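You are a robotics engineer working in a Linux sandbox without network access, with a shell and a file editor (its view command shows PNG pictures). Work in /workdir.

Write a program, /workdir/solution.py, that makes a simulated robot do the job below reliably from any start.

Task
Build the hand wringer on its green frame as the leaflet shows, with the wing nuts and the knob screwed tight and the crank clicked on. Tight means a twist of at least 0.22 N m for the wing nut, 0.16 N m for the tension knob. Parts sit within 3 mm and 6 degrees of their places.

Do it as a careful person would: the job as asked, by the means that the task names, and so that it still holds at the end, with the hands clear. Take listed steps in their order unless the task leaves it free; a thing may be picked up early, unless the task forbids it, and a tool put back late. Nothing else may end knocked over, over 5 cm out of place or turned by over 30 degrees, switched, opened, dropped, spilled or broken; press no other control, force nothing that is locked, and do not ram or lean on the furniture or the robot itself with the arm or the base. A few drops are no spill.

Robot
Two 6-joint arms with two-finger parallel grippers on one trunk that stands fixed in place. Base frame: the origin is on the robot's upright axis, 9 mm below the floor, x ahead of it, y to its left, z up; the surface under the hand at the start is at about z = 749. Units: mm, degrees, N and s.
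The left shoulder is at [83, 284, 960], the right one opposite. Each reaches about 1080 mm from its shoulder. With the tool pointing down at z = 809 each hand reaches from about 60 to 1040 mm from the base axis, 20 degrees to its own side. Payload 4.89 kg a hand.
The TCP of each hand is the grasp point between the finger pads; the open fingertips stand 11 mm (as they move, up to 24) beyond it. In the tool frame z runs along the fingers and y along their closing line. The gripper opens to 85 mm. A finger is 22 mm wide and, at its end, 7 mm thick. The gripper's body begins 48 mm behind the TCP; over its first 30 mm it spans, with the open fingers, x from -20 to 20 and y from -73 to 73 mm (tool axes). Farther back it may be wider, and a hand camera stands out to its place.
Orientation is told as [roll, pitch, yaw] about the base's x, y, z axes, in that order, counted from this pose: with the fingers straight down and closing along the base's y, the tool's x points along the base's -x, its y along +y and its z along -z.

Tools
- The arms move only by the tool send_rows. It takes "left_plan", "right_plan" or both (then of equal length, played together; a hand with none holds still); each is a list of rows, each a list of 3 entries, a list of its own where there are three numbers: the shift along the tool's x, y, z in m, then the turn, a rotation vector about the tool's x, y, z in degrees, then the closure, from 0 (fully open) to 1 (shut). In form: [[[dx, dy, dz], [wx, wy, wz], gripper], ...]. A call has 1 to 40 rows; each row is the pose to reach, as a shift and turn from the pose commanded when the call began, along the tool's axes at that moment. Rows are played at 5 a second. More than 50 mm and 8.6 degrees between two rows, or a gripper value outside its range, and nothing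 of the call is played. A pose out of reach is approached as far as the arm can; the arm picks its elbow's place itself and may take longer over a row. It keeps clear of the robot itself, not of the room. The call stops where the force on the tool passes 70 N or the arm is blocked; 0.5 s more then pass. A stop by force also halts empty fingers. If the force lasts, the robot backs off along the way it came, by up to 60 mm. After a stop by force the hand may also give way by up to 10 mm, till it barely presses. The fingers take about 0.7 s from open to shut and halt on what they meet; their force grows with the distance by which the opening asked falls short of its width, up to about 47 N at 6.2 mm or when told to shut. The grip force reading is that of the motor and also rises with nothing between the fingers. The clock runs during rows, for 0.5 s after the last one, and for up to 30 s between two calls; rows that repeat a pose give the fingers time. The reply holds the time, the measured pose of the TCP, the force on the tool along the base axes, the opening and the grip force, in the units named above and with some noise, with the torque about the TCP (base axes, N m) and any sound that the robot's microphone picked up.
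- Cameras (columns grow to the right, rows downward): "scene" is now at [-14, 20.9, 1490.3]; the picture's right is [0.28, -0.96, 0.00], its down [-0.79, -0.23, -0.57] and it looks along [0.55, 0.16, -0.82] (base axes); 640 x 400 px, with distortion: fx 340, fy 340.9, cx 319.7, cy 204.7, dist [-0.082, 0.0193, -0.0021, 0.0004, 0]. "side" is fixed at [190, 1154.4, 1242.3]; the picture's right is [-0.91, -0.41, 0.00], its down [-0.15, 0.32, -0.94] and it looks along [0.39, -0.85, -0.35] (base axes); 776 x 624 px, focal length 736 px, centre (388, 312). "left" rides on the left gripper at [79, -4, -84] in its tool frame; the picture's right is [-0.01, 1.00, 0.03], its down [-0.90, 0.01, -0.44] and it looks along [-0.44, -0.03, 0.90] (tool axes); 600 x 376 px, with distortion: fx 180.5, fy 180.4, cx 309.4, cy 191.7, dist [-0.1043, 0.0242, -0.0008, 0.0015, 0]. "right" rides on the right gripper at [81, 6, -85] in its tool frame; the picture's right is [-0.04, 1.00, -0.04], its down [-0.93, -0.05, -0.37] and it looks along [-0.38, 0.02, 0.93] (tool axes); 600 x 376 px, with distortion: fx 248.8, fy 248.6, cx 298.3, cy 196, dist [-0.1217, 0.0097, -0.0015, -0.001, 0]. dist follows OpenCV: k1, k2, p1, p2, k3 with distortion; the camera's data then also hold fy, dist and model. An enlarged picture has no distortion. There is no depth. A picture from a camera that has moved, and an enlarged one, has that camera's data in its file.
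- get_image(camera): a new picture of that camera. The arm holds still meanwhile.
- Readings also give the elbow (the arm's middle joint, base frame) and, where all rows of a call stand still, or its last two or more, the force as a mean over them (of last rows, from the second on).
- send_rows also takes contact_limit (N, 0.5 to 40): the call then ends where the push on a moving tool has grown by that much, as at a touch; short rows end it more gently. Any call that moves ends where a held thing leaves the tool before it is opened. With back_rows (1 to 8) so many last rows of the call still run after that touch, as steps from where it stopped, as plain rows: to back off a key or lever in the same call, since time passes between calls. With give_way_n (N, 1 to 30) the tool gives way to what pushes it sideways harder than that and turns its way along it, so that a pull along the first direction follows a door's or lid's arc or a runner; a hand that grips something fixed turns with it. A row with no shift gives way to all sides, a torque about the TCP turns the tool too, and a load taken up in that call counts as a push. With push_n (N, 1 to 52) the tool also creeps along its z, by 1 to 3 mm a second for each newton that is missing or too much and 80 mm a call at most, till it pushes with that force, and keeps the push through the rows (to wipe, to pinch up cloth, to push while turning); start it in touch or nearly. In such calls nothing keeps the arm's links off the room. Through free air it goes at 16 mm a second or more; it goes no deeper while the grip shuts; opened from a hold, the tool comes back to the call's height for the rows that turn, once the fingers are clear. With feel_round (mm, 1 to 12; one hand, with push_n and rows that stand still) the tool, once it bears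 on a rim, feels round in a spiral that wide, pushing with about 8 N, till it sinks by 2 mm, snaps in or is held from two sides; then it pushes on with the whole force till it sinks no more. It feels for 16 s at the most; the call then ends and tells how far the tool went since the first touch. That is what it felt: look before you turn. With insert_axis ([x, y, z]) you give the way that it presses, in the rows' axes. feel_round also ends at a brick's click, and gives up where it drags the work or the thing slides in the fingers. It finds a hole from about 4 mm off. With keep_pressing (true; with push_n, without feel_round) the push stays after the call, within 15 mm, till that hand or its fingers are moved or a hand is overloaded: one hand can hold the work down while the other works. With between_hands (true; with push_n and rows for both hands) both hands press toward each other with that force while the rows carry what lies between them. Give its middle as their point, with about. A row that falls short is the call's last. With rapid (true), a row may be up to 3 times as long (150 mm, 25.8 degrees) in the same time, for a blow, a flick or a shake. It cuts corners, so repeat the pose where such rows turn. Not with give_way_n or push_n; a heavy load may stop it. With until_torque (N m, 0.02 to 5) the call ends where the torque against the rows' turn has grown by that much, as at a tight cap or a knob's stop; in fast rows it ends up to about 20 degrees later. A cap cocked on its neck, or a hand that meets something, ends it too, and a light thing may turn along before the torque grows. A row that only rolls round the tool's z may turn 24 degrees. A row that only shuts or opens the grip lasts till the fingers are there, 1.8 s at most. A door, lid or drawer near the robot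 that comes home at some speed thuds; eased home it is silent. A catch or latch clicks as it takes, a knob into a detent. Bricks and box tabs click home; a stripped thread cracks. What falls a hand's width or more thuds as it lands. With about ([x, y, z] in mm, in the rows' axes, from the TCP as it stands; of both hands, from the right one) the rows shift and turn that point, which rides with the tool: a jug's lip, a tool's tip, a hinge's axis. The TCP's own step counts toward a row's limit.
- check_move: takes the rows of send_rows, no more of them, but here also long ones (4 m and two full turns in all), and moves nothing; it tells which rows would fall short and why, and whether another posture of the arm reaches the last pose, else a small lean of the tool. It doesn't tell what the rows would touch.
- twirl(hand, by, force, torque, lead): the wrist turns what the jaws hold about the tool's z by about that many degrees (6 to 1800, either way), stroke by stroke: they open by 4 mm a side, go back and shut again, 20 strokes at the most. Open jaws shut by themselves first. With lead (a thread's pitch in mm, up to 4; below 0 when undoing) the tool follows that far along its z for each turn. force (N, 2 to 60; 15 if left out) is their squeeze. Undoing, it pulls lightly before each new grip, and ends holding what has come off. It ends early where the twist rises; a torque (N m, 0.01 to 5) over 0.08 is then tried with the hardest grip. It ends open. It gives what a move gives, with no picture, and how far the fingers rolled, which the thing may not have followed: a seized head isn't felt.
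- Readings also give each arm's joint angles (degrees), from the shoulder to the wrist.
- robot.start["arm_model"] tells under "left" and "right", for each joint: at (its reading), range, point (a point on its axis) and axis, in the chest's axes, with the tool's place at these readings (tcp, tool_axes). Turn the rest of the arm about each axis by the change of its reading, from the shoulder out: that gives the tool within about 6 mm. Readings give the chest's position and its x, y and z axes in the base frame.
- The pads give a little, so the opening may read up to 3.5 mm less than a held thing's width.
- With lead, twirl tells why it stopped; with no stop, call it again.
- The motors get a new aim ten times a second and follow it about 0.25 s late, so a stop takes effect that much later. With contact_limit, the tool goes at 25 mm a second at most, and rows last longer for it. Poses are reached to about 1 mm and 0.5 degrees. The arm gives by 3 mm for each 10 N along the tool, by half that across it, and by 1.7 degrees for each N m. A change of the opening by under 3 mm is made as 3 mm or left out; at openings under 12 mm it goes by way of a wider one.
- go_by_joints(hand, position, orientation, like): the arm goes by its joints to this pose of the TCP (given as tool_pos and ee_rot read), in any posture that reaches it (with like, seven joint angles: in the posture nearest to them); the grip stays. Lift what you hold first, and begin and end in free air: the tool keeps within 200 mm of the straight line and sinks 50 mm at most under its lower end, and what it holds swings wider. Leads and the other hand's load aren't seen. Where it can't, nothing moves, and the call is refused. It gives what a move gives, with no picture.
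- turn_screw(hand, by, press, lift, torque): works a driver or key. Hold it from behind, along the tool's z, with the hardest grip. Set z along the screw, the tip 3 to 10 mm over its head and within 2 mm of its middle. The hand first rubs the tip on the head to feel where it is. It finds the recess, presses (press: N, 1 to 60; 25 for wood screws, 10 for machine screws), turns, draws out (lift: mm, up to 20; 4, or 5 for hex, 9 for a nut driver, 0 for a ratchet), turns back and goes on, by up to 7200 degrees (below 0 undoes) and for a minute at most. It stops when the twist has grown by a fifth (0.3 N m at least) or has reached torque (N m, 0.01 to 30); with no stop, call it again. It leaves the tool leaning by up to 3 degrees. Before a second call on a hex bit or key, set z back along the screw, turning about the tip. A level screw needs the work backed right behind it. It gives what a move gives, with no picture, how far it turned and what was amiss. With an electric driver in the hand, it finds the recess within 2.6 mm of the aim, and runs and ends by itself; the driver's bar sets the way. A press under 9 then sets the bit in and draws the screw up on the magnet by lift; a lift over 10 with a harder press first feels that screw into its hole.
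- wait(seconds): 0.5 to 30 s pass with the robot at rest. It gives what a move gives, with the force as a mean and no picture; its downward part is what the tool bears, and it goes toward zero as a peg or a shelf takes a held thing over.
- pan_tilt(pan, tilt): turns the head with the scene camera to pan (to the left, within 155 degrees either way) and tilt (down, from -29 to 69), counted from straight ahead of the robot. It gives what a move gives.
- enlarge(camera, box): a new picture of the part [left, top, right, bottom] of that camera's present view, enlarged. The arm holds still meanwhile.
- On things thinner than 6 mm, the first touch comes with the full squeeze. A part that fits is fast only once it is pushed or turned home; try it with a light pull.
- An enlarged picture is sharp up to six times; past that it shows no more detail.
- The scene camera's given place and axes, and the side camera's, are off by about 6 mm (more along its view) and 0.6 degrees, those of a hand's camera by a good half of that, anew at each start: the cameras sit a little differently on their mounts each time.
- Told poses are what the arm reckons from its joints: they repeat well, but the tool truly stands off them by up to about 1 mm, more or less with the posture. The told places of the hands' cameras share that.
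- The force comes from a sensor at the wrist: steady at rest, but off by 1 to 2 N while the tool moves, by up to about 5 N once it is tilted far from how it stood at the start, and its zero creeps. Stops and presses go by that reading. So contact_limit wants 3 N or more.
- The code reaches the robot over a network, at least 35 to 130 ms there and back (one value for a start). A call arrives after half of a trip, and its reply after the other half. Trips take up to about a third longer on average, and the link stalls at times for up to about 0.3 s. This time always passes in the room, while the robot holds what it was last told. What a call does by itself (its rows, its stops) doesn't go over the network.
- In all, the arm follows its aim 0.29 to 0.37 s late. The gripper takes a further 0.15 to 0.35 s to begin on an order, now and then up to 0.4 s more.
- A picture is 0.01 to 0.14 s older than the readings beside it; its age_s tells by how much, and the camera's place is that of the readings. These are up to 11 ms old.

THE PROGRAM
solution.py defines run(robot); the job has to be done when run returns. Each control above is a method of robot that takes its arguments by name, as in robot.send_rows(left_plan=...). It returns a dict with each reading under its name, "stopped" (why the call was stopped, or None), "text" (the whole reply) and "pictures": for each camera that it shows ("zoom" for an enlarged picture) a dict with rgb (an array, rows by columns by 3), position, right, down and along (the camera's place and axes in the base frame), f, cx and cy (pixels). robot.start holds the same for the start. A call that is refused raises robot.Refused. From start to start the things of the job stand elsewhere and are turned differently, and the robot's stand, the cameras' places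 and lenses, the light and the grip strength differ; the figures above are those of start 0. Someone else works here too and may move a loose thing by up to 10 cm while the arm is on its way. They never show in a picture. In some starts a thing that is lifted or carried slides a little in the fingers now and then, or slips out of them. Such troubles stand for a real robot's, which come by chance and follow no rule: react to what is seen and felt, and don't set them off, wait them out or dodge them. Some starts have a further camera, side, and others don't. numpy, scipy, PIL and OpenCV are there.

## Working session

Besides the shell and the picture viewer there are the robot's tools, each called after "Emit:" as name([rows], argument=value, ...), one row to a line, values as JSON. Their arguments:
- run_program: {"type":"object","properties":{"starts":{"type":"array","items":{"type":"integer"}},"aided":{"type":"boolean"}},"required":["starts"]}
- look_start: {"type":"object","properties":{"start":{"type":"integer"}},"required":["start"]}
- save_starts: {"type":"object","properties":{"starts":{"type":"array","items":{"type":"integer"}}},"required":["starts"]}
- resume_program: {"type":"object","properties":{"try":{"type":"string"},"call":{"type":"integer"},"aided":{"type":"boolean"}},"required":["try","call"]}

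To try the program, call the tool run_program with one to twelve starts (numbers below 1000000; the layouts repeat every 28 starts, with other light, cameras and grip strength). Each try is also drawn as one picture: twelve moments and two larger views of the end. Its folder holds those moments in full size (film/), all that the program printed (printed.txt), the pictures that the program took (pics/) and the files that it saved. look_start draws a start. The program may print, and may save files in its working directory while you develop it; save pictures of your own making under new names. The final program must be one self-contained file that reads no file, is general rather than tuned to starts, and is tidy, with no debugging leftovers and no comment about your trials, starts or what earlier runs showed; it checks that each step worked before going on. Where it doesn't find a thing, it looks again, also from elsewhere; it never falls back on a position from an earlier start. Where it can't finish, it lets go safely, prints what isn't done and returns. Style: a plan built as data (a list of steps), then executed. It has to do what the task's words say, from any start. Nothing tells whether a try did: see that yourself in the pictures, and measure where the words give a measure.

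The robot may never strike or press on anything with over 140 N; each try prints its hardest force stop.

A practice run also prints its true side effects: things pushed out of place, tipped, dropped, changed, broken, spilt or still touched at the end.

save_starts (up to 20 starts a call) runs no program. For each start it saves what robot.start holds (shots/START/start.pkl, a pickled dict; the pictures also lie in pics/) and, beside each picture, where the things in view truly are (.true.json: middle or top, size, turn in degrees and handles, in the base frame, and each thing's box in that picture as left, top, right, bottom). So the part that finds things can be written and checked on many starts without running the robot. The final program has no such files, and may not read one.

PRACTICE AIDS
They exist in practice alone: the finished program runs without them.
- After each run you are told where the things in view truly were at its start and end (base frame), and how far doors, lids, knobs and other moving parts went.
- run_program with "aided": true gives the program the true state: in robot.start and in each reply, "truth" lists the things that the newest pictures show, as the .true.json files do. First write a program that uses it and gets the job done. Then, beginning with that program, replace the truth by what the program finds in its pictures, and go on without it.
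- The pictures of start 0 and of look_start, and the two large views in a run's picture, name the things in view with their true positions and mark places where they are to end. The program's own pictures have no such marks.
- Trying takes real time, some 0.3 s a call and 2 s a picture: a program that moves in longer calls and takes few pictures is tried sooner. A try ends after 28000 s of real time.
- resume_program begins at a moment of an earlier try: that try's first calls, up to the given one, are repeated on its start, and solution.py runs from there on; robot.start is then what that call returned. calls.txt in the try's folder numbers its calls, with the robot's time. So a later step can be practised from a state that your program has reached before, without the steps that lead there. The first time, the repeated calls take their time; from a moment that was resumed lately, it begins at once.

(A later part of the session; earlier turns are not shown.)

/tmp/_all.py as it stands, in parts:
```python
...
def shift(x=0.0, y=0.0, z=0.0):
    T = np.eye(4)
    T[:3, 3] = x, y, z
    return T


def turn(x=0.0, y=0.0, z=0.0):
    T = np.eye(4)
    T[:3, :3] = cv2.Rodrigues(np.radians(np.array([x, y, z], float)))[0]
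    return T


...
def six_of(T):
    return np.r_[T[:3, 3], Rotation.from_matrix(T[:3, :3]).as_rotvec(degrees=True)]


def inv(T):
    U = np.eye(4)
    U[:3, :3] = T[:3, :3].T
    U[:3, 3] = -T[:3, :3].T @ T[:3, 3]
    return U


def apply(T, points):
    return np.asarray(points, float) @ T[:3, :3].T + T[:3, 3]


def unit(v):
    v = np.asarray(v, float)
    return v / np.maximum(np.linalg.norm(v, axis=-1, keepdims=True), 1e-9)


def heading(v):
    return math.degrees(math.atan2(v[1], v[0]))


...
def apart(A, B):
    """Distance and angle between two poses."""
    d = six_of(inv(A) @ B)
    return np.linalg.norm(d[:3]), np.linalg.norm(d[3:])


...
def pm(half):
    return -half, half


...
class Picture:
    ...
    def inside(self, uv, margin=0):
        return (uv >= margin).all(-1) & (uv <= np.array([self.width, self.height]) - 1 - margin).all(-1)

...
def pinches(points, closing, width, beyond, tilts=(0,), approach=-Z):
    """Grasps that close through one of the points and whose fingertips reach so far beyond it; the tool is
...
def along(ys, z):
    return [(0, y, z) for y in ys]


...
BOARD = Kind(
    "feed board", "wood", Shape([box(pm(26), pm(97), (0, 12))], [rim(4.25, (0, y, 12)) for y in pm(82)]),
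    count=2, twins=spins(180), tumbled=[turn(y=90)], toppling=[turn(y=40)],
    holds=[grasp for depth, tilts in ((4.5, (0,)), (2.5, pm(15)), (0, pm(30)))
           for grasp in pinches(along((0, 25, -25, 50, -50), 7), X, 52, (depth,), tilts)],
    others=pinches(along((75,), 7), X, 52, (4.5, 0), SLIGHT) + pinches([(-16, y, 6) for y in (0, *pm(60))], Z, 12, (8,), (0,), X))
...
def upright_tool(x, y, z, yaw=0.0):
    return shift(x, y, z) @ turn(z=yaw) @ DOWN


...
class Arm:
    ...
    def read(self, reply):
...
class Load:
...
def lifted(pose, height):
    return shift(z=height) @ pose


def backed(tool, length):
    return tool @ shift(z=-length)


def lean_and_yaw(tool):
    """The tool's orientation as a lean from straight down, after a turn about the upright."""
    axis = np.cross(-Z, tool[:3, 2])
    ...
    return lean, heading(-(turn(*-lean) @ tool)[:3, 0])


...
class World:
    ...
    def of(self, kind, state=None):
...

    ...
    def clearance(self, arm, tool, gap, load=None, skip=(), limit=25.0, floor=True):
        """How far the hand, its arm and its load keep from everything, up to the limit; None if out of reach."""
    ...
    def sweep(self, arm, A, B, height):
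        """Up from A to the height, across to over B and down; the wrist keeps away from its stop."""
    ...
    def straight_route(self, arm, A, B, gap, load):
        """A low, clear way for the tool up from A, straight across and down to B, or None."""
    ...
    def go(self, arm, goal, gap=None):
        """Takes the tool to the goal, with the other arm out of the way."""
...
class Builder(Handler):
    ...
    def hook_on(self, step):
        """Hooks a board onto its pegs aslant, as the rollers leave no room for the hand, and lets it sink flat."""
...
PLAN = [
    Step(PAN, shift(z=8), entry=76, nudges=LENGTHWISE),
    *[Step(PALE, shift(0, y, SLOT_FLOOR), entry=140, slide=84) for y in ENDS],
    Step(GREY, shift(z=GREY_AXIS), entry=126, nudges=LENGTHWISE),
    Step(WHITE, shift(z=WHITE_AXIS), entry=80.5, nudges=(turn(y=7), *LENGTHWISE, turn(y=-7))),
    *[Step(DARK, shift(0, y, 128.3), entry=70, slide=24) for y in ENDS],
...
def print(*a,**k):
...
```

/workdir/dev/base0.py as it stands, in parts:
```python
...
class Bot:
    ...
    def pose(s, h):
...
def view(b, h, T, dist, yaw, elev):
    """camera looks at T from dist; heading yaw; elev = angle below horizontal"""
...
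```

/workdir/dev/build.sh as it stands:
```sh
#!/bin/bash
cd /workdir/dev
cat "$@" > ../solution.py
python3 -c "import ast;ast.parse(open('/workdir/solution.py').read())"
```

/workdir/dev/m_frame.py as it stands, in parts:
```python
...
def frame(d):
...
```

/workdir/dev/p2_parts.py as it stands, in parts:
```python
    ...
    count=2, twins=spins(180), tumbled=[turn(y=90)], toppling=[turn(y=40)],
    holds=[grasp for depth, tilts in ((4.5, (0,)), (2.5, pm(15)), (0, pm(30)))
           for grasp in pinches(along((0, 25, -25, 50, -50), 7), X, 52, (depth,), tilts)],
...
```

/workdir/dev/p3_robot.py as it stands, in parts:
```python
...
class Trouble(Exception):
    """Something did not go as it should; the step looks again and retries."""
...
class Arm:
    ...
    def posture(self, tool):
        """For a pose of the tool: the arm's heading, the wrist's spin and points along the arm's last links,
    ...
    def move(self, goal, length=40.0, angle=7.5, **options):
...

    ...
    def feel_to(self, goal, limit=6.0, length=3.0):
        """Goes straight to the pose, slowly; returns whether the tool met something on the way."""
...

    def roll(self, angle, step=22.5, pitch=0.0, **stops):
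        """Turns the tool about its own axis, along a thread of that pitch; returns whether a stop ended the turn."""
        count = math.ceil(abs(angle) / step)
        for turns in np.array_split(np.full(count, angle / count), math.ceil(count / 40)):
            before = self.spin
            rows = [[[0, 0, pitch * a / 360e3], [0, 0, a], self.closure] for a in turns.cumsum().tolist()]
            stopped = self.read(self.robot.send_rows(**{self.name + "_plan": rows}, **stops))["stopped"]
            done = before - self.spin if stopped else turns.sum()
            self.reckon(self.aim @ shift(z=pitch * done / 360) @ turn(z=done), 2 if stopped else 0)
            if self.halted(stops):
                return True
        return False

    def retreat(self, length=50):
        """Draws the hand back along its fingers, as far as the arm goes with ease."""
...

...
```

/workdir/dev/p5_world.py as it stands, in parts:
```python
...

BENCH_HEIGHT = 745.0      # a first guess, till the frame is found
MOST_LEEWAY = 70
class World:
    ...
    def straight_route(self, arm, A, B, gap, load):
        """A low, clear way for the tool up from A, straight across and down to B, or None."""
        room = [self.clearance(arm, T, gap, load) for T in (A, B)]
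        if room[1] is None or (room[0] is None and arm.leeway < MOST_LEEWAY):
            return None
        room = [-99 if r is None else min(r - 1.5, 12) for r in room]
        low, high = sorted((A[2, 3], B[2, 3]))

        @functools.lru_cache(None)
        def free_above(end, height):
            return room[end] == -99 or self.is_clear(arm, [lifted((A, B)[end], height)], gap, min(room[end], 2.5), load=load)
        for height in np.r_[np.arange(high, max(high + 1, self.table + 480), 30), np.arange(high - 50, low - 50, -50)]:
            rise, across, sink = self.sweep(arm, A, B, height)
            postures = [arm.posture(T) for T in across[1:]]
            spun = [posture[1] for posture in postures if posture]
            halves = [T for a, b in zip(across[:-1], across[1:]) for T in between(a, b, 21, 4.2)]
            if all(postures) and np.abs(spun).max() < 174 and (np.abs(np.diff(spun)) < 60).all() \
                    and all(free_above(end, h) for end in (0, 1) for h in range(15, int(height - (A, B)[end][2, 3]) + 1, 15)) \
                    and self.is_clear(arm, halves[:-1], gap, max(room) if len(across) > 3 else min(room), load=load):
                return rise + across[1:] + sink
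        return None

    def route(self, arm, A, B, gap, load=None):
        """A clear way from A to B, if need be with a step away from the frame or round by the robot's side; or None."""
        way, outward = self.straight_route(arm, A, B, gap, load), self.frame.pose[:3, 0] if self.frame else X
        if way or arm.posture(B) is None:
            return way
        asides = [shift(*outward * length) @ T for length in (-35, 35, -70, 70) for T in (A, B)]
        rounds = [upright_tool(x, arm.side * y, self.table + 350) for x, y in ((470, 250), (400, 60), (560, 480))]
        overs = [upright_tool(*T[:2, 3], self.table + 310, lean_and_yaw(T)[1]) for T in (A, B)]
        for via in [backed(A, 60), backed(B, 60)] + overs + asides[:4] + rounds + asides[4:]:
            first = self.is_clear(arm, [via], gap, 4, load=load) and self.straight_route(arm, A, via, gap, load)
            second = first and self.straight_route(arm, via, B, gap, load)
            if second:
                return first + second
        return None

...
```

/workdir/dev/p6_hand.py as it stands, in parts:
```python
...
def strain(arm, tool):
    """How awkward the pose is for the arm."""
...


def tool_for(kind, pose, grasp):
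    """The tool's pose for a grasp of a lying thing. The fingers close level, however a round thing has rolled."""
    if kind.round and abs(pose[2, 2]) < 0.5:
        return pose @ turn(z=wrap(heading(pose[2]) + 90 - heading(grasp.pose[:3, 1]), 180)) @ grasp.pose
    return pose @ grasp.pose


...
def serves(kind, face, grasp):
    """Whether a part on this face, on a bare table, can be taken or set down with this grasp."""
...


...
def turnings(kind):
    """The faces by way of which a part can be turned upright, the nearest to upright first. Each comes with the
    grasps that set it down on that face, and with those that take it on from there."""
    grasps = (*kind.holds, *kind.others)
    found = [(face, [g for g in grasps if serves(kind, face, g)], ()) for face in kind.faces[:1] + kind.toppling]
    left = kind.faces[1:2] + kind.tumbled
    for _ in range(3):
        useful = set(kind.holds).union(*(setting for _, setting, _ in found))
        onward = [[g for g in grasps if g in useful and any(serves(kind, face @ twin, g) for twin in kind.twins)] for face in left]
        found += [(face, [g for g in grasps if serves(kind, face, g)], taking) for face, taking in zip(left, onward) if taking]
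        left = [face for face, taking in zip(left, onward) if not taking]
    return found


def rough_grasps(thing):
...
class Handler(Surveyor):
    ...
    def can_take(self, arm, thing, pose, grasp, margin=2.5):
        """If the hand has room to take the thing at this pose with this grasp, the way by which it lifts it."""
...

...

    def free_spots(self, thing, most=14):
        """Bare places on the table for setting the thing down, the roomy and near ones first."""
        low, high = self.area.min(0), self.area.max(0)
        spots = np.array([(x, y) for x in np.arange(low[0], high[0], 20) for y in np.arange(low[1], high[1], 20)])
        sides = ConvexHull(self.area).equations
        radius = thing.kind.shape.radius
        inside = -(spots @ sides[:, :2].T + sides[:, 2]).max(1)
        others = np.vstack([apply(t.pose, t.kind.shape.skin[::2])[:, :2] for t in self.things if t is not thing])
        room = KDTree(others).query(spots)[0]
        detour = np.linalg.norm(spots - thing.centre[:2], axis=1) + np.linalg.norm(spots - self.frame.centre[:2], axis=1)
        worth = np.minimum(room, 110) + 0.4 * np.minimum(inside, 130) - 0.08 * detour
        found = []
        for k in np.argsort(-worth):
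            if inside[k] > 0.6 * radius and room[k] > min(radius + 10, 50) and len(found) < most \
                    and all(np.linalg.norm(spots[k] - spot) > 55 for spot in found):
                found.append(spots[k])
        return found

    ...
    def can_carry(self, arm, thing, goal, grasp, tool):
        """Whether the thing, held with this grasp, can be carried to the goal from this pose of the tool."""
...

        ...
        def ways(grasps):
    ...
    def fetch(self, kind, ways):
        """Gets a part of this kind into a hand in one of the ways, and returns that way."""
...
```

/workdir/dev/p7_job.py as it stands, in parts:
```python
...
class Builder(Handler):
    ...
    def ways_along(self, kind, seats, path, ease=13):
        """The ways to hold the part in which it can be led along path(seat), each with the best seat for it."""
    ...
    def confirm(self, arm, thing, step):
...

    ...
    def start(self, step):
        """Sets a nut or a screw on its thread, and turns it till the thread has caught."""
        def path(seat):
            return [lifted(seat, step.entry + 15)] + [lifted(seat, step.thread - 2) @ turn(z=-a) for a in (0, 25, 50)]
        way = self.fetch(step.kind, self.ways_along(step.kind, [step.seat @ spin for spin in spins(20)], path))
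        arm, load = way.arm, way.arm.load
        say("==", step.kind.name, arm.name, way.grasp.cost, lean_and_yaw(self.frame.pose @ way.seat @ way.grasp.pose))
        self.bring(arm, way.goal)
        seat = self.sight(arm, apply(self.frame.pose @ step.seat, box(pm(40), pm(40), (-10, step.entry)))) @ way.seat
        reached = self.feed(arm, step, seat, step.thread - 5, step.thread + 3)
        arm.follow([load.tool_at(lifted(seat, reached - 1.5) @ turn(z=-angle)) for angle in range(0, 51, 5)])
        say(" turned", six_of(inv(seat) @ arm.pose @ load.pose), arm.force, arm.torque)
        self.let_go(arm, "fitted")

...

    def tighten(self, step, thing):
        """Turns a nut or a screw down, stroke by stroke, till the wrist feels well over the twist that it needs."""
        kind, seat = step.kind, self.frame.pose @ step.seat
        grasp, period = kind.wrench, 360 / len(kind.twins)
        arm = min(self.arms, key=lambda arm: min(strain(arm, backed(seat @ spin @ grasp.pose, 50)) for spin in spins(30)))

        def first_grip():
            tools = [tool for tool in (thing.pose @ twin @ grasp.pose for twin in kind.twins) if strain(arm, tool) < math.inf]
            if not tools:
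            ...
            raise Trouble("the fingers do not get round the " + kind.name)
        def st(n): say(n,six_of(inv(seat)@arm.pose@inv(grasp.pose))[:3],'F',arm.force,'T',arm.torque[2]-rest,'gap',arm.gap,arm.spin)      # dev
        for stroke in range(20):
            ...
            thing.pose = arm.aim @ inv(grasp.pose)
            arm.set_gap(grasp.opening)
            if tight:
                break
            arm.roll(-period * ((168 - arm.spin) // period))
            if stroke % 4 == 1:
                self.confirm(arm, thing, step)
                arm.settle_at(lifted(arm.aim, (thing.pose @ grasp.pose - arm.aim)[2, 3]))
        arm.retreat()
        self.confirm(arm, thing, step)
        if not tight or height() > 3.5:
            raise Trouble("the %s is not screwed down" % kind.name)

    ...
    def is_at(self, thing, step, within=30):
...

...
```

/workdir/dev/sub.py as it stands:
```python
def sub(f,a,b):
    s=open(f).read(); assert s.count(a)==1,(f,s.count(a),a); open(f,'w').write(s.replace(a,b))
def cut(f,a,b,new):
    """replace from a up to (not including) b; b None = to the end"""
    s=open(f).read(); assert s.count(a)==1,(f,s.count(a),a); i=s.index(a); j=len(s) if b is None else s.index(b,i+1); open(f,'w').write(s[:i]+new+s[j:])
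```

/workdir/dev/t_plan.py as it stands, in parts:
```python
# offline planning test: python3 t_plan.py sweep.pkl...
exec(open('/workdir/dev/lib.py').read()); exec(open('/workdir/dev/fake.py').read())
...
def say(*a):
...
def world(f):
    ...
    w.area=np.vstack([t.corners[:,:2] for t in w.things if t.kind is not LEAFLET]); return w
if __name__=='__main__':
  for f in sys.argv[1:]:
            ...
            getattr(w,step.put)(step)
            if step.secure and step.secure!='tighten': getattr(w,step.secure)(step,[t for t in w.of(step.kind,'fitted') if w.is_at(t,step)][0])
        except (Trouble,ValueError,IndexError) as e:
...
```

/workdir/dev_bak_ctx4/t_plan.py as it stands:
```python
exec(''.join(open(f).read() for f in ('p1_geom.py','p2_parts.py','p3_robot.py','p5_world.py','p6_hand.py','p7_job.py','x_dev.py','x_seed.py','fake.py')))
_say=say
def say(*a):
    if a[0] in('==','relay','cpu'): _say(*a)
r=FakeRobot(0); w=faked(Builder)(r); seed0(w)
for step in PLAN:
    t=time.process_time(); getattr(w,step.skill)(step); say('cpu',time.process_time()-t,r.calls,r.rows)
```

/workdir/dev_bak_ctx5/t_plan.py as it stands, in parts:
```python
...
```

```bash
cd /workdir/dev
cat > /tmp/d4.py <<'E'
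import sys; sys.argv=['x']
exec(open('t_plan.py').read().replace("__name__=='__main__'","False"))
w=world('../runs/030_start37/state_cal.pkl'); print(six_of(w.frame.pose))
def bend(s,tool):
    z=tool[:3,2]; wrist=tool[:3,3]-s.hand*z; span=wrist-s.shoulder
    course=math.atan2(span[1],span[0])-math.asin(s.offset/math.hypot(*span[:2])); ahead=np.array([math.cos(course),math.sin(course),0]); across=np.array([-ahead[1],ahead[0],0])
    k=wrist-s.knuckle*unit(np.cross(z,across)); r,h=(k-s.shoulder)@ahead,k[2]-s.shoulder[2]; return round(math.hypot(r,h),1)
a=w.arms[0]; print(a.upper+a.fore, a.shoulder, [round(math.sqrt(a.upper**2+a.fore**2+2*a.upper*a.fore*c),1) for c in (.975,.99,.9994)])
for st in PLAN[12:15]:
    for h in (0,8,35,55):
        T=lifted(w.frame.pose@st.seat@st.kind.wrench.pose,h); print(st.kind.name,h,T[:3,3],[bend(a,T) for a in w.arms])
st=PLAN[16]; seat=w.frame.pose@lifted(st.seat,st.entry)@turn(y=22)
for g in BOARD.holds[:30:2]:
    T=seat@g.pose; print(g.pose[:3,3],g.pose[:3,2],[bend(a,T) for a in w.arms],[bend(a,backed(T,48)) for a in w.arms])
E
python3 /tmp/d4.py
```

```text
[808.3  123.49 744.03   0.     0.     3.64]
817.0211165416356 [ 59.8 420.1 960. ] [811.9, 815.0, 816.9]
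wing nut 0 [775.68 226.63 985.19] [683.8, 896.0]
wing nut 8 [775.68 226.63 993.19] [687.0, 898.5]
wing nut 35 [ 775.68  226.63 1020.19] [698.3, 907.1]
wing nut 55 [ 775.68  226.63 1040.19] [707.1, 914.0]
wing nut 0 [840.92  20.35 985.19] [812.5, 830.7]
wing nut 8 [840.92  20.35 993.19] [815.1, 833.3]
wing nut 35 [ 840.92   20.35 1020.19] [824.6, 842.6]
wing nut 55 [ 840.92   20.35 1040.19] [832.2, 850.0]
tension knob 0 [ 808.3   123.49 1000.81] [749.4, 862.9]
tension knob 8 [ 808.3   123.49 1008.81] [752.5, 865.5]
tension knob 35 [ 808.3   123.49 1035.81] [763.3, 875.0]
tension knob 55 [ 808.3   123.49 1055.81] [771.9, 882.4]
[ 0.    0.   23.22] [ 0.  0. -1.] [863.8, 973.7] [889.6, 997.6]
[ 0.   25.   23.22] [ 0.  0. -1.] [855.2, 985.4] [881.2, 1009.0]
[  0.   -25.    23.22] [ 0.  0. -1.] [872.9, 962.5] [898.4, 986.7]
[ 0.   50.   23.22] [ 0.  0. -1.] [847.2, 997.5] [873.5, 1020.9]
[  0.   -50.    23.22] [ 0.  0. -1.] [882.6, 951.8] [907.9, 976.2]
[ 0.    4.72 24.6 ] [ 0.   -0.26 -0.97] [836.4, 1008.2] [858.1, 1036.9]
[ 0.   -4.72 24.6 ] [ 0.    0.26 -0.97] [890.1, 937.7] [919.4, 956.2]
[ 0.   29.72 24.6 ] [ 0.   -0.26 -0.97] [829.7, 1021.3] [852.0, 1049.9]
[ 0.   20.28 24.6 ] [ 0.    0.26 -0.97] [879.7, 947.9] [909.0, 965.9]
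[  0.   -20.28  24.6 ] [ 0.   -0.26 -0.97] [843.7, 995.5] [864.9, 1024.2]
[  0.   -29.72  24.6 ] [ 0.    0.26 -0.97] [901.0, 928.0] [930.3, 947.0]
[ 0.   54.72 24.6 ] [ 0.   -0.26 -0.97] [823.6, 1034.7] [846.4, 1063.3]
[ 0.   45.28 24.6 ] [ 0.    0.26 -0.97] [869.9, 958.6] [899.2, 976.1]
[  0.   -45.28  24.6 ] [ 0.   -0.26 -0.97] [851.6, 983.2] [872.3, 1012.0]
[  0.   -54.72  24.6 ] [ 0.    0.26 -0.97] [912.4, 918.8] [941.7, 938.3]
```

```bash
cd /workdir/dev; cat > /tmp/e5.py <<'E'
from sub import *
sub('p6_hand.py','''def tool_for(''','''def eased(arm, tool, most):
    """The tool's pose, leaned about its fingertips by as little as brings it within reach."""
    tips, axis = shift(*apply(tool, 15 * Z)), unit(np.cross(tool[:3, 3] - arm.shoulder, Z))
    leaned = (tips @ turn(*axis * angle) @ inv(tips) @ tool for angle in np.arange(0, most, 0.5))
    return next((pose for pose in leaned if arm.posture(pose)), tool)


def tool_for(''')
cut('p7_job.py','    def tighten(self','        def st(n)','''    def way_over(self, thing, arms):
        """The arm that best gets over a nut or a screw, and its tool's poses on the way down, with the wrist wound up."""
        choices = []
        for arm, twin in itertools.product(arms, thing.kind.twins):
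            tool = thing.pose @ twin @ thing.kind.wrench.pose
            path = [eased(arm, lifted(tool, height), 4 + height / 4) for height in (45, 25, 0)]
            if all(strain(arm, pose) < math.inf for pose in path):
                course, spin, _ = arm.posture(path[-1])
                choices.append((apart(tool, path[0])[1] - arm.side * course / 30 - spin / 1000, arm, path))
        if not choices:
            raise Trouble("no hand gets over the " + thing.kind.name)
        return min(choices, key=lambda choice: choice[0])[1:]

    def tighten(self, step, thing):
        """Turns a nut or a screw down, stroke by stroke, till the wrist feels well over the twist that it needs."""
        kind, seat = step.kind, self.frame.pose @ step.seat
        grasp, period = kind.wrench, 360 / len(kind.twins)

        def height():
            return thing.pose[2, 3] - seat[2, 3]
        thing.pose = lifted(seat, height()) @ turn(z=heading((inv(seat) @ thing.pose)[:3, 0]))
        arm, path = self.way_over(thing, self.arms)
        self.go(arm, path[0], grasp.opening)
        self.confirm(arm, thing, step)
        arm, path = self.way_over(thing, [arm])
        self.go(arm, path[1])
        if arm.feel_to(path[2], 7, 5):
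            raise Trouble("the fingers do not get round the " + kind.name)
''')
sub('p7_job.py','''        arm.retreat()
        self.confirm(arm, thing, step)
        if not tight''','''        arm.move(eased(arm, lifted(arm.aim, 50), 15), 15, settle=1)
        self.confirm(arm, thing, step)
        if not tight''')
sub('p3_robot.py','''        count = math.ceil(abs(angle) / step)
''','''        count = max(1, math.ceil(abs(angle) / step))
''')
sub('p2_parts.py',"(0, pm(30)))","(0, pm(30)), (-3.5, pm(45)))")
sub('t_plan.py',"            if step.secure and step.secure!='tighten'","""            if step.secure=='tighten':
                a,pa=w.way_over([t for t in w.of(step.kind,'fitted') if w.is_at(t,step)][0],w.arms); w.go(a,pa[0],53); w.go(a,pa[1]); LOG.append('T%s%.0f'%(a.name[0],np.linalg.norm(lean_and_yaw(pa[2])[0])))
            if step.secure and step.secure!='tighten'""")
E
PYTHONPATH=. python3 /tmp/e5.py; python3 t_plan.py ../runs/030_start37/state_cal.pkl ../runs/031_start208/state_cal.pkl  | cut -c1-400
```

```text
030_start37 [] drip:l0 pale:r4@18 pale:l0@74 grey:l0 white:l0 dark:l0@14 dark:l0@12 coil:l0 coil:l0 (Rr) press:l0 gear:l0 top:l0 wing:r4 Tl0 wing:l4 Tl1 tensi:r3 Tl0 feed:l0/22 FAIL[feed board: no hand gets to the place of the feed board] (Rr) crank:r0 | 28 2210
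031_start208 [] drip:l0 pale:l5@18 pale:l1@70 grey:l0 white:l0 dark:l0@14 dark:l0@12 coil:l0 coil:r0 press:l0 gear:l0 top:l0 wing:l4 Tl0 (Rl[0.  0.6 0.8]) wing:l0 Tl0 tensi:l2 Tl0 feed:r0/22 feed:l0/22 crank:r0 | 30 2191
```

```bash
cd /workdir/dev; cat >> /tmp/d4.py <<'E'
print('---')
for st2 in PLAN[:15]:
    t=w.of(st2.kind,'loose')[0]; t.pose=w.frame.pose@st2.seat; t.state='fitted'
for tilt,dep in ((-30,0),(-37,-1.5),(-45,-3.5),(-53,-5)):
  for y in (0,25,50,70):
    for g in pinches(along((y,),7),X,52,(dep,),(tilt,)):
      out=[]
      for sl in (18,22,28):
        seat=w.frame.pose@lifted(st.seat,st.entry)@turn(y=sl)
        Ts=[p@g.pose for p in (lifted(seat, 8) @ shift(z=40), lifted(seat, -3))]
        c=w.clearance(a,Ts[1],58)
        out.append((bend(a,Ts[0]),bend(a,Ts[1]),round(np.linalg.norm(lean_and_yaw(Ts[0])[0])),c and round(float(c),1)))
      print(tilt,y,out,serves(BOARD,BOARD.faces[0],g))
E
python3 /tmp/d4.py | sed -n '/---/,$p'
```

```text
---
-30 0 [(810.0, 789.1, 35, 1.1), (829.5, 806.3, 37, 5.0), (858.2, 831.9, 40, None)] True
-30 0 [(810.0, 789.1, 35, 1.1), (829.5, 806.3, 37, 5.0), (858.2, 831.9, 40, None)] True
-30 25 [(805.3, 784.2, 35, 1.1), (824.9, 801.6, 37, 3.4), (853.8, 827.4, 40, None)] True
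-30 25 [(805.3, 784.2, 35, 1.1), (824.9, 801.6, 37, 3.4), (853.8, 827.4, 40, None)] True
-30 50 [(801.2, 779.9, 35, -5.8), (821.0, 797.5, 37, -6.2), (850.1, 823.5, 40, None)] True
-30 50 [(801.2, 779.9, 35, -5.8), (821.0, 797.5, 37, -6.2), (850.1, 823.5, 40, None)] True
-30 70 [(798.5, 777.0, 35, -5.9), (818.4, 794.7, 37, -8.0), (847.5, 820.8, 40, None)] True
-30 70 [(798.5, 777.0, 35, -5.9), (818.4, 794.7, 37, -8.0), (847.5, 820.8, 40, None)] True
-37 0 [(796.2, 776.0, 41, -1.6), (814.9, 792.3, 42, 2.8), (842.5, 816.7, 45, None)] True
-37 0 [(796.2, 776.0, 41, -1.6), (814.9, 792.3, 42, 2.8), (842.5, 816.7, 45, None)] True
-37 25 [(792.4, 771.9, 41, -1.6), (811.2, 788.4, 42, 0.0), (839.0, 813.1, 45, None)] True
-37 25 [(792.4, 771.9, 41, -1.6), (811.2, 788.4, 42, 0.0), (839.0, 813.1, 45, None)] True
-37 50 [(789.2, 768.6, 41, -4.8), (808.2, 785.3, 42, -6.6), (836.2, 810.1, 45, -4.8)] True
-37 50 [(789.2, 768.6, 41, -4.8), (808.2, 785.3, 42, -6.6), (836.2, 810.1, 45, -4.8)] True
-37 70 [(787.2, 766.4, 41, -4.8), (806.3, 783.2, 42, -7.3), (834.4, 808.2, 45, -6.9)] True
-37 70 [(787.2, 766.4, 41, -4.8), (806.3, 783.2, 42, -7.3), (834.4, 808.2, 45, -6.9)] True
-45 0 [(780.6, 761.3, 48, -4.9), (798.1, 776.5, 49, -0.5), (824.1, 799.2, 51, 5.3)] True
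-45 0 [(780.6, 761.3, 48, -4.9), (798.1, 776.5, 49, -0.5), (824.1, 799.2, 51, 5.3)] True
-45 25 [(777.8, 758.3, 48, -5.1), (795.5, 773.6, 49, -4.6), (821.7, 796.6, 51, -3.5)] True
-45 25 [(777.8, 758.3, 48, -5.1), (795.5, 773.6, 49, -4.6), (821.7, 796.6, 51, -3.5)] True
-45 50 [(775.8, 756.0, 48, -4.4), (793.6, 771.5, 49, -5.2), (820.0, 794.7, 51, -7.2)] True
-45 50 [(775.8, 756.0, 48, -4.4), (793.6, 771.5, 49, -5.2), (820.0, 794.7, 51, -7.2)] True
-45 70 [(774.7, 754.8, 48, -7.4), (792.6, 770.4, 49, -8.3), (819.1, 793.6, 51, -7.7)] True
-45 70 [(774.7, 754.8, 48, -7.4), (792.6, 770.4, 49, -8.3), (819.1, 793.6, 51, -7.7)] True
-53 0 [(765.3, 747.3, 55, -8.8), (781.5, 761.0, 56, -4.6), (805.5, 781.5, 58, 1.7)] False
-53 0 [(765.3, 747.3, 55, -8.8), (781.5, 761.0, 56, -4.6), (805.5, 781.5, 58, 1.7)] False
-53 25 [(763.6, 745.4, 55, -8.8), (779.9, 759.2, 56, -5.0), (804.1, 780.0, 58, -6.7)] False
-53 25 [(763.6, 745.4, 55, -8.8), (779.9, 759.2, 56, -5.0), (804.1, 780.0, 58, -6.7)] False
-53 50 [(762.7, 744.2, 55, -6.4), (779.2, 758.2, 56, -5.9), (803.5, 779.1, 58, -9.5)] False
-53 50 [(762.7, 744.2, 55, -6.4), (779.2, 758.2, 56, -5.9), (803.5, 779.1, 58, -9.5)] False
-53 70 [(762.5, 743.9, 55, -7.8), (779.1, 758.0, 56, -9.4), (803.5, 779.0, 58, -7.7)] False
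-53 70 [(762.5, 743.9, 55, -7.8), (779.1, 758.0, 56, -9.4), (803.5, 779.0, 58, -7.7)] False
```

```bash
cd /workdir/dev; cat > /tmp/e6.py <<'E'
from sub import *
sub('p2_parts.py',"(-3.5, pm(45))","(-1.5, pm(37))")
cut('p7_job.py','''        def path(seat):
            return lifted(seat, 8) @ shift(z=40)''','''        arm, load = way.arm, way.arm.load
        say("==", step.kind.name, arm.name, way.grasp.cost, round''','''        def ways(approach):
            return self.ways_along(step.kind, [lifted(step.seat, step.entry) @ turn(y=slant) for slant in range(18, 30, 2)],
                                   lambda seat: (lifted(seat, 8) @ shift(z=approach), lifted(seat, 8), lifted(seat, -3)), 6)
        way = self.fetch(step.kind, ways(40) + [replace(way, cost=way.cost + 3) for way in ways(18)])
''')
E
PYTHONPATH=. python3 /tmp/e6.py; python3 t_plan.py ../runs/030_start37/state_cal.pkl  | cut -c1-400; ./build.sh $(cat PARTS) x_dev.py
```

```text
030_start37 [] drip:l0 pale:r4@18 pale:l0@74 grey:l0 white:l0 dark:l0@14 dark:l0@12 coil:l0 coil:l0 (Rr) press:l0 gear:l0 top:l0 wing:r4 Tl0 wing:l4 Tl1 tensi:r3 Tl0 feed:l0/22 (DRAWr71,7.2,-80) (DRAWr71,7.2,-80) (DRAWr71,7.2,-50) (DRAWr71,8.2,50) (DRAWr71,9.2,-80) FAIL[feed board: the feed board does not come to lie as it should] cpu10 (Rr) crank:r0 | 39 2389
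```

```bash
cd /workdir/dev; cat why.py; cat > /tmp/d5.py <<'E'
import sys; sys.argv=['x']
exec(open('t_plan.py').read().replace("__name__=='__main__'","False"))
w=world('../runs/030_start37/state_cal.pkl')
for st2 in PLAN[:15]:
    t=w.of(st2.kind,'loose')[0]; t.pose=w.frame.pose@st2.seat; t.state='fitted'
w.hook_on(PLAN[15])
def fetch(kind,ways):
    t=w.of(kind,'loose')[0]; print(t.centre,six_of(t.pose)[5])
    for way in ways:
        T=way.goal@way.grasp.pose; print(way.arm.name,way.grasp.pose[:3,3],way.cost,way.arm.posture(T)[:2],w.clearance(way.arm,T,52,Load(t,way.grasp,inv(way.grasp.pose))))
        for tw in kind.twins:
            l=w.can_take(way.arm,t,t.pose@tw,way.grasp); print('   ',strain(way.arm,t.pose@tw@way.grasp.pose),bool(l),l and w.can_carry(way.arm,t,way.goal,way.grasp,l[-1]))
    raise SystemExit
w.fetch=fetch; w.hook_on(PLAN[16])
E
python3 /tmp/d5.py
```

```text
def why(w,t,choices):
    import collections; C=collections.Counter()
    for a in choices:
      for tw in t.kind.twins:
        arm,g=a.arm,a.grasp; T=tool_for(t.kind,t.pose@tw,g)
        if -T[2,2]<.55: continue
        r=None
        if strain(arm,T)==math.inf: r='strain'
        elif apply(T, gripper(round(g.width)).corners)[:, 2].min() < w.table + 1.25: r='floor'
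        elif not fits_round(t.kind,g): r='fits'
        else:
            for k in (0,15,30,45,60):
                U=backed(T,k); c=w.clearance(arm,U,g.opening,skip=[t],floor=False)
                if c is None: r='reach%d'%k; break
                if c<2.5:
                    h=[(o.kind.name) for o in w.things if o is not t and distance(gripper(round(g.opening)),U,o.kind.shape,o.pose,3)<2.5]
                    r='%s@%d'%(h[0] if h else 'links',k); break
            if r is None and not w.can_take(arm,t,t.pose@tw,g): r='lift'
        C[(arm.name,g.width,round(math.degrees(math.acos(min(1,-T[2,2])))/15)*15,r)]+=1
    print('; '.join('%s w%.0f lean%d %s x%d'%(k[0][0],k[1],k[2],k[3],v) for k,v in C.items()))
[ 850.41 -229.43  750.88] 95.99246274718323
left [ 0.   13.37 24.75] 7.202220068425033 (0.3617053114031045, -86.12993282013447) 6.067105257099804
    inf False False
    inf False False
left [ 0.   13.37 24.75] 7.288556417124957 (0.3617053114031045, 93.87006717986554) 6.067105257099804
    inf False False
    inf False False
left [  0.   -11.63  24.75] 8.180657913633945 (-1.2464345238647005, -84.18933888893659) 6.067105257099911
    inf False False
    inf False False
left [  0.   -11.63  24.75] 8.310286501492783 (-1.2464345238647005, 95.81066111106341) 6.067105257099911
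    inf False False
    inf False False
```

```bash
cd /workdir/dev; cat > /tmp/e7.py <<'E'
from sub import *
s=open('p6_hand.py').read(); i=s.index('def eased'); j=s.index('def tool_for'); e=s[i:j]; open('p6_hand.py','w').write(s[:i]+s[j:])
sub('p5_world.py','BENCH_HEIGHT = 745.0',e+'BENCH_HEIGHT = 745.0')
sub('p5_world.py',"""        overs = [upright_tool(*T[:2, 3], self.table + 310, lean_and_yaw(T)[1]) for T in (A, B)]
""","""        overs = [eased(arm, upright_tool(*T[:2, 3], self.table + height, lean_and_yaw(T)[1]), 40) for height in (310, 370) for T in (A, B)]
""")
E
PYTHONPATH=. python3 /tmp/e7.py; python3 t_plan.py ../runs/030_start37/state_cal.pkl  | cut -c1-400
```

```text
030_start37 [] drip:l0 pale:r4@18 pale:l0@74 grey:l0 white:l0 dark:l0@14 dark:l0@12 coil:l0 coil:l0 (Rr) press:l0 gear:l0 top:l0 wing:r4 Tl0 wing:l4 Tl1 tensi:r3 Tl0 feed:l0/22 (DRAWr71,7.2,-80) (DRAWr71,7.2,-80) (DRAWr71,7.2,-50) (DRAWr71,8.2,50) (DRAWr71,9.2,-80) FAIL[feed board: the feed board does not come to lie as it should] cpu13 (Rr) crank:r0 | 43 2390
```

```bash
cd /workdir/dev; python3 - <<'E'
s=open('/tmp/d5.py').read()
i=s.index("    for way in ways:"); j=s.index("    raise SystemExit")
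s=s[:i]+'''    way=ways[0]; a=way.arm; B=way.goal@way.grasp.pose; load=Load(t,way.grasp,inv(way.grasp.pose))
    print(B[:3,3],lean_and_yaw(B))
    for h in (310,370):
        V=eased(a, upright_tool(*B[:2, 3], w.table + h, lean_and_yaw(B)[1]), 40); print(lean_and_yaw(V),w.clearance(a,V,52,load))
        print([(c:=w.clearance(a,T,52,load)) and round(float(c)) for T in w.sweep(a,V,B,0)[1]],bool(w.straight_route(a,V,B,52,load)))
    print(np.array(w.free_spots(t)).round().tolist())
'''+s[j:]
open('/tmp/d6.py','w').write(s)
E
python3 /tmp/d6.py
```

```text
[ 850.41 -229.43  750.88] 95.99246274718323
[883.31 141.67 882.96] (array([-38.93,  16.36,   0.  ]), -78.9149184004264)
(array([-1.28, -3.79,  0.  ]), -78.9149184004264) 25.0
[25, 20, 17, 11, 5, 6, 6] False
(array([-3.04, -9.  ,  0.  ]), -78.9149184004264) 25.0
[25, 25, 17, 12, 5, 5, 6] False
[[837.0, -207.0], [777.0, -187.0], [737.0, -147.0], [797.0, -247.0], [697.0, -87.0], [857.0, -267.0], [677.0, -147.0], [817.0, -307.0], [897.0, -207.0], [757.0, -287.0], [877.0, -327.0], [737.0, -227.0], [637.0, -47.0], [637.0, -107.0]]
```

```bash
cd /workdir/dev; cat > /tmp/e8.py <<'E'
from sub import *
sub('p5_world.py',"max(room) if len(across) > 3 else min(room)","max(room) if np.linalg.norm((A - B)[:2, 3]) > 80 else min(room)")
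sub('p6_hand.py',"def free_spots(self, thing, most=14):","def free_spots(self, thing):")
cut('p6_hand.py',"""        for k in np.argsort(-worth):
""","""        return found

    def rests""","""        for spacing, most in ((55, 6), (130, 18), (55, 28)):
            for k in np.argsort(-worth):
                if inside[k] > 0.6 * radius and room[k] > min(radius + 10, 50) and len(found) < most \\
                        and all(np.linalg.norm(spots[k] - spot) > spacing for spot in found):
                    found.append(spots[k])
""")
E
PYTHONPATH=. python3 /tmp/e8.py; python3 t_plan.py ../runs/030_start37/state_cal.pkl  | cut -c1-400; ./build.sh $(cat PARTS) x_dev.py
```

```text
030_start37 [] drip:l0 pale:r4@18 pale:l0@74 grey:l0 white:l0 dark:l0@14 dark:l0@12 coil:l0 coil:l0 (Rr) press:l0 gear:l0 top:l0 wing:r4 Tl0 wing:l4 Tl1 tensi:r3 Tl0 feed:l0/22 (Rr) feed:l2/22 (Rr) crank:r0 | 33 2455
```

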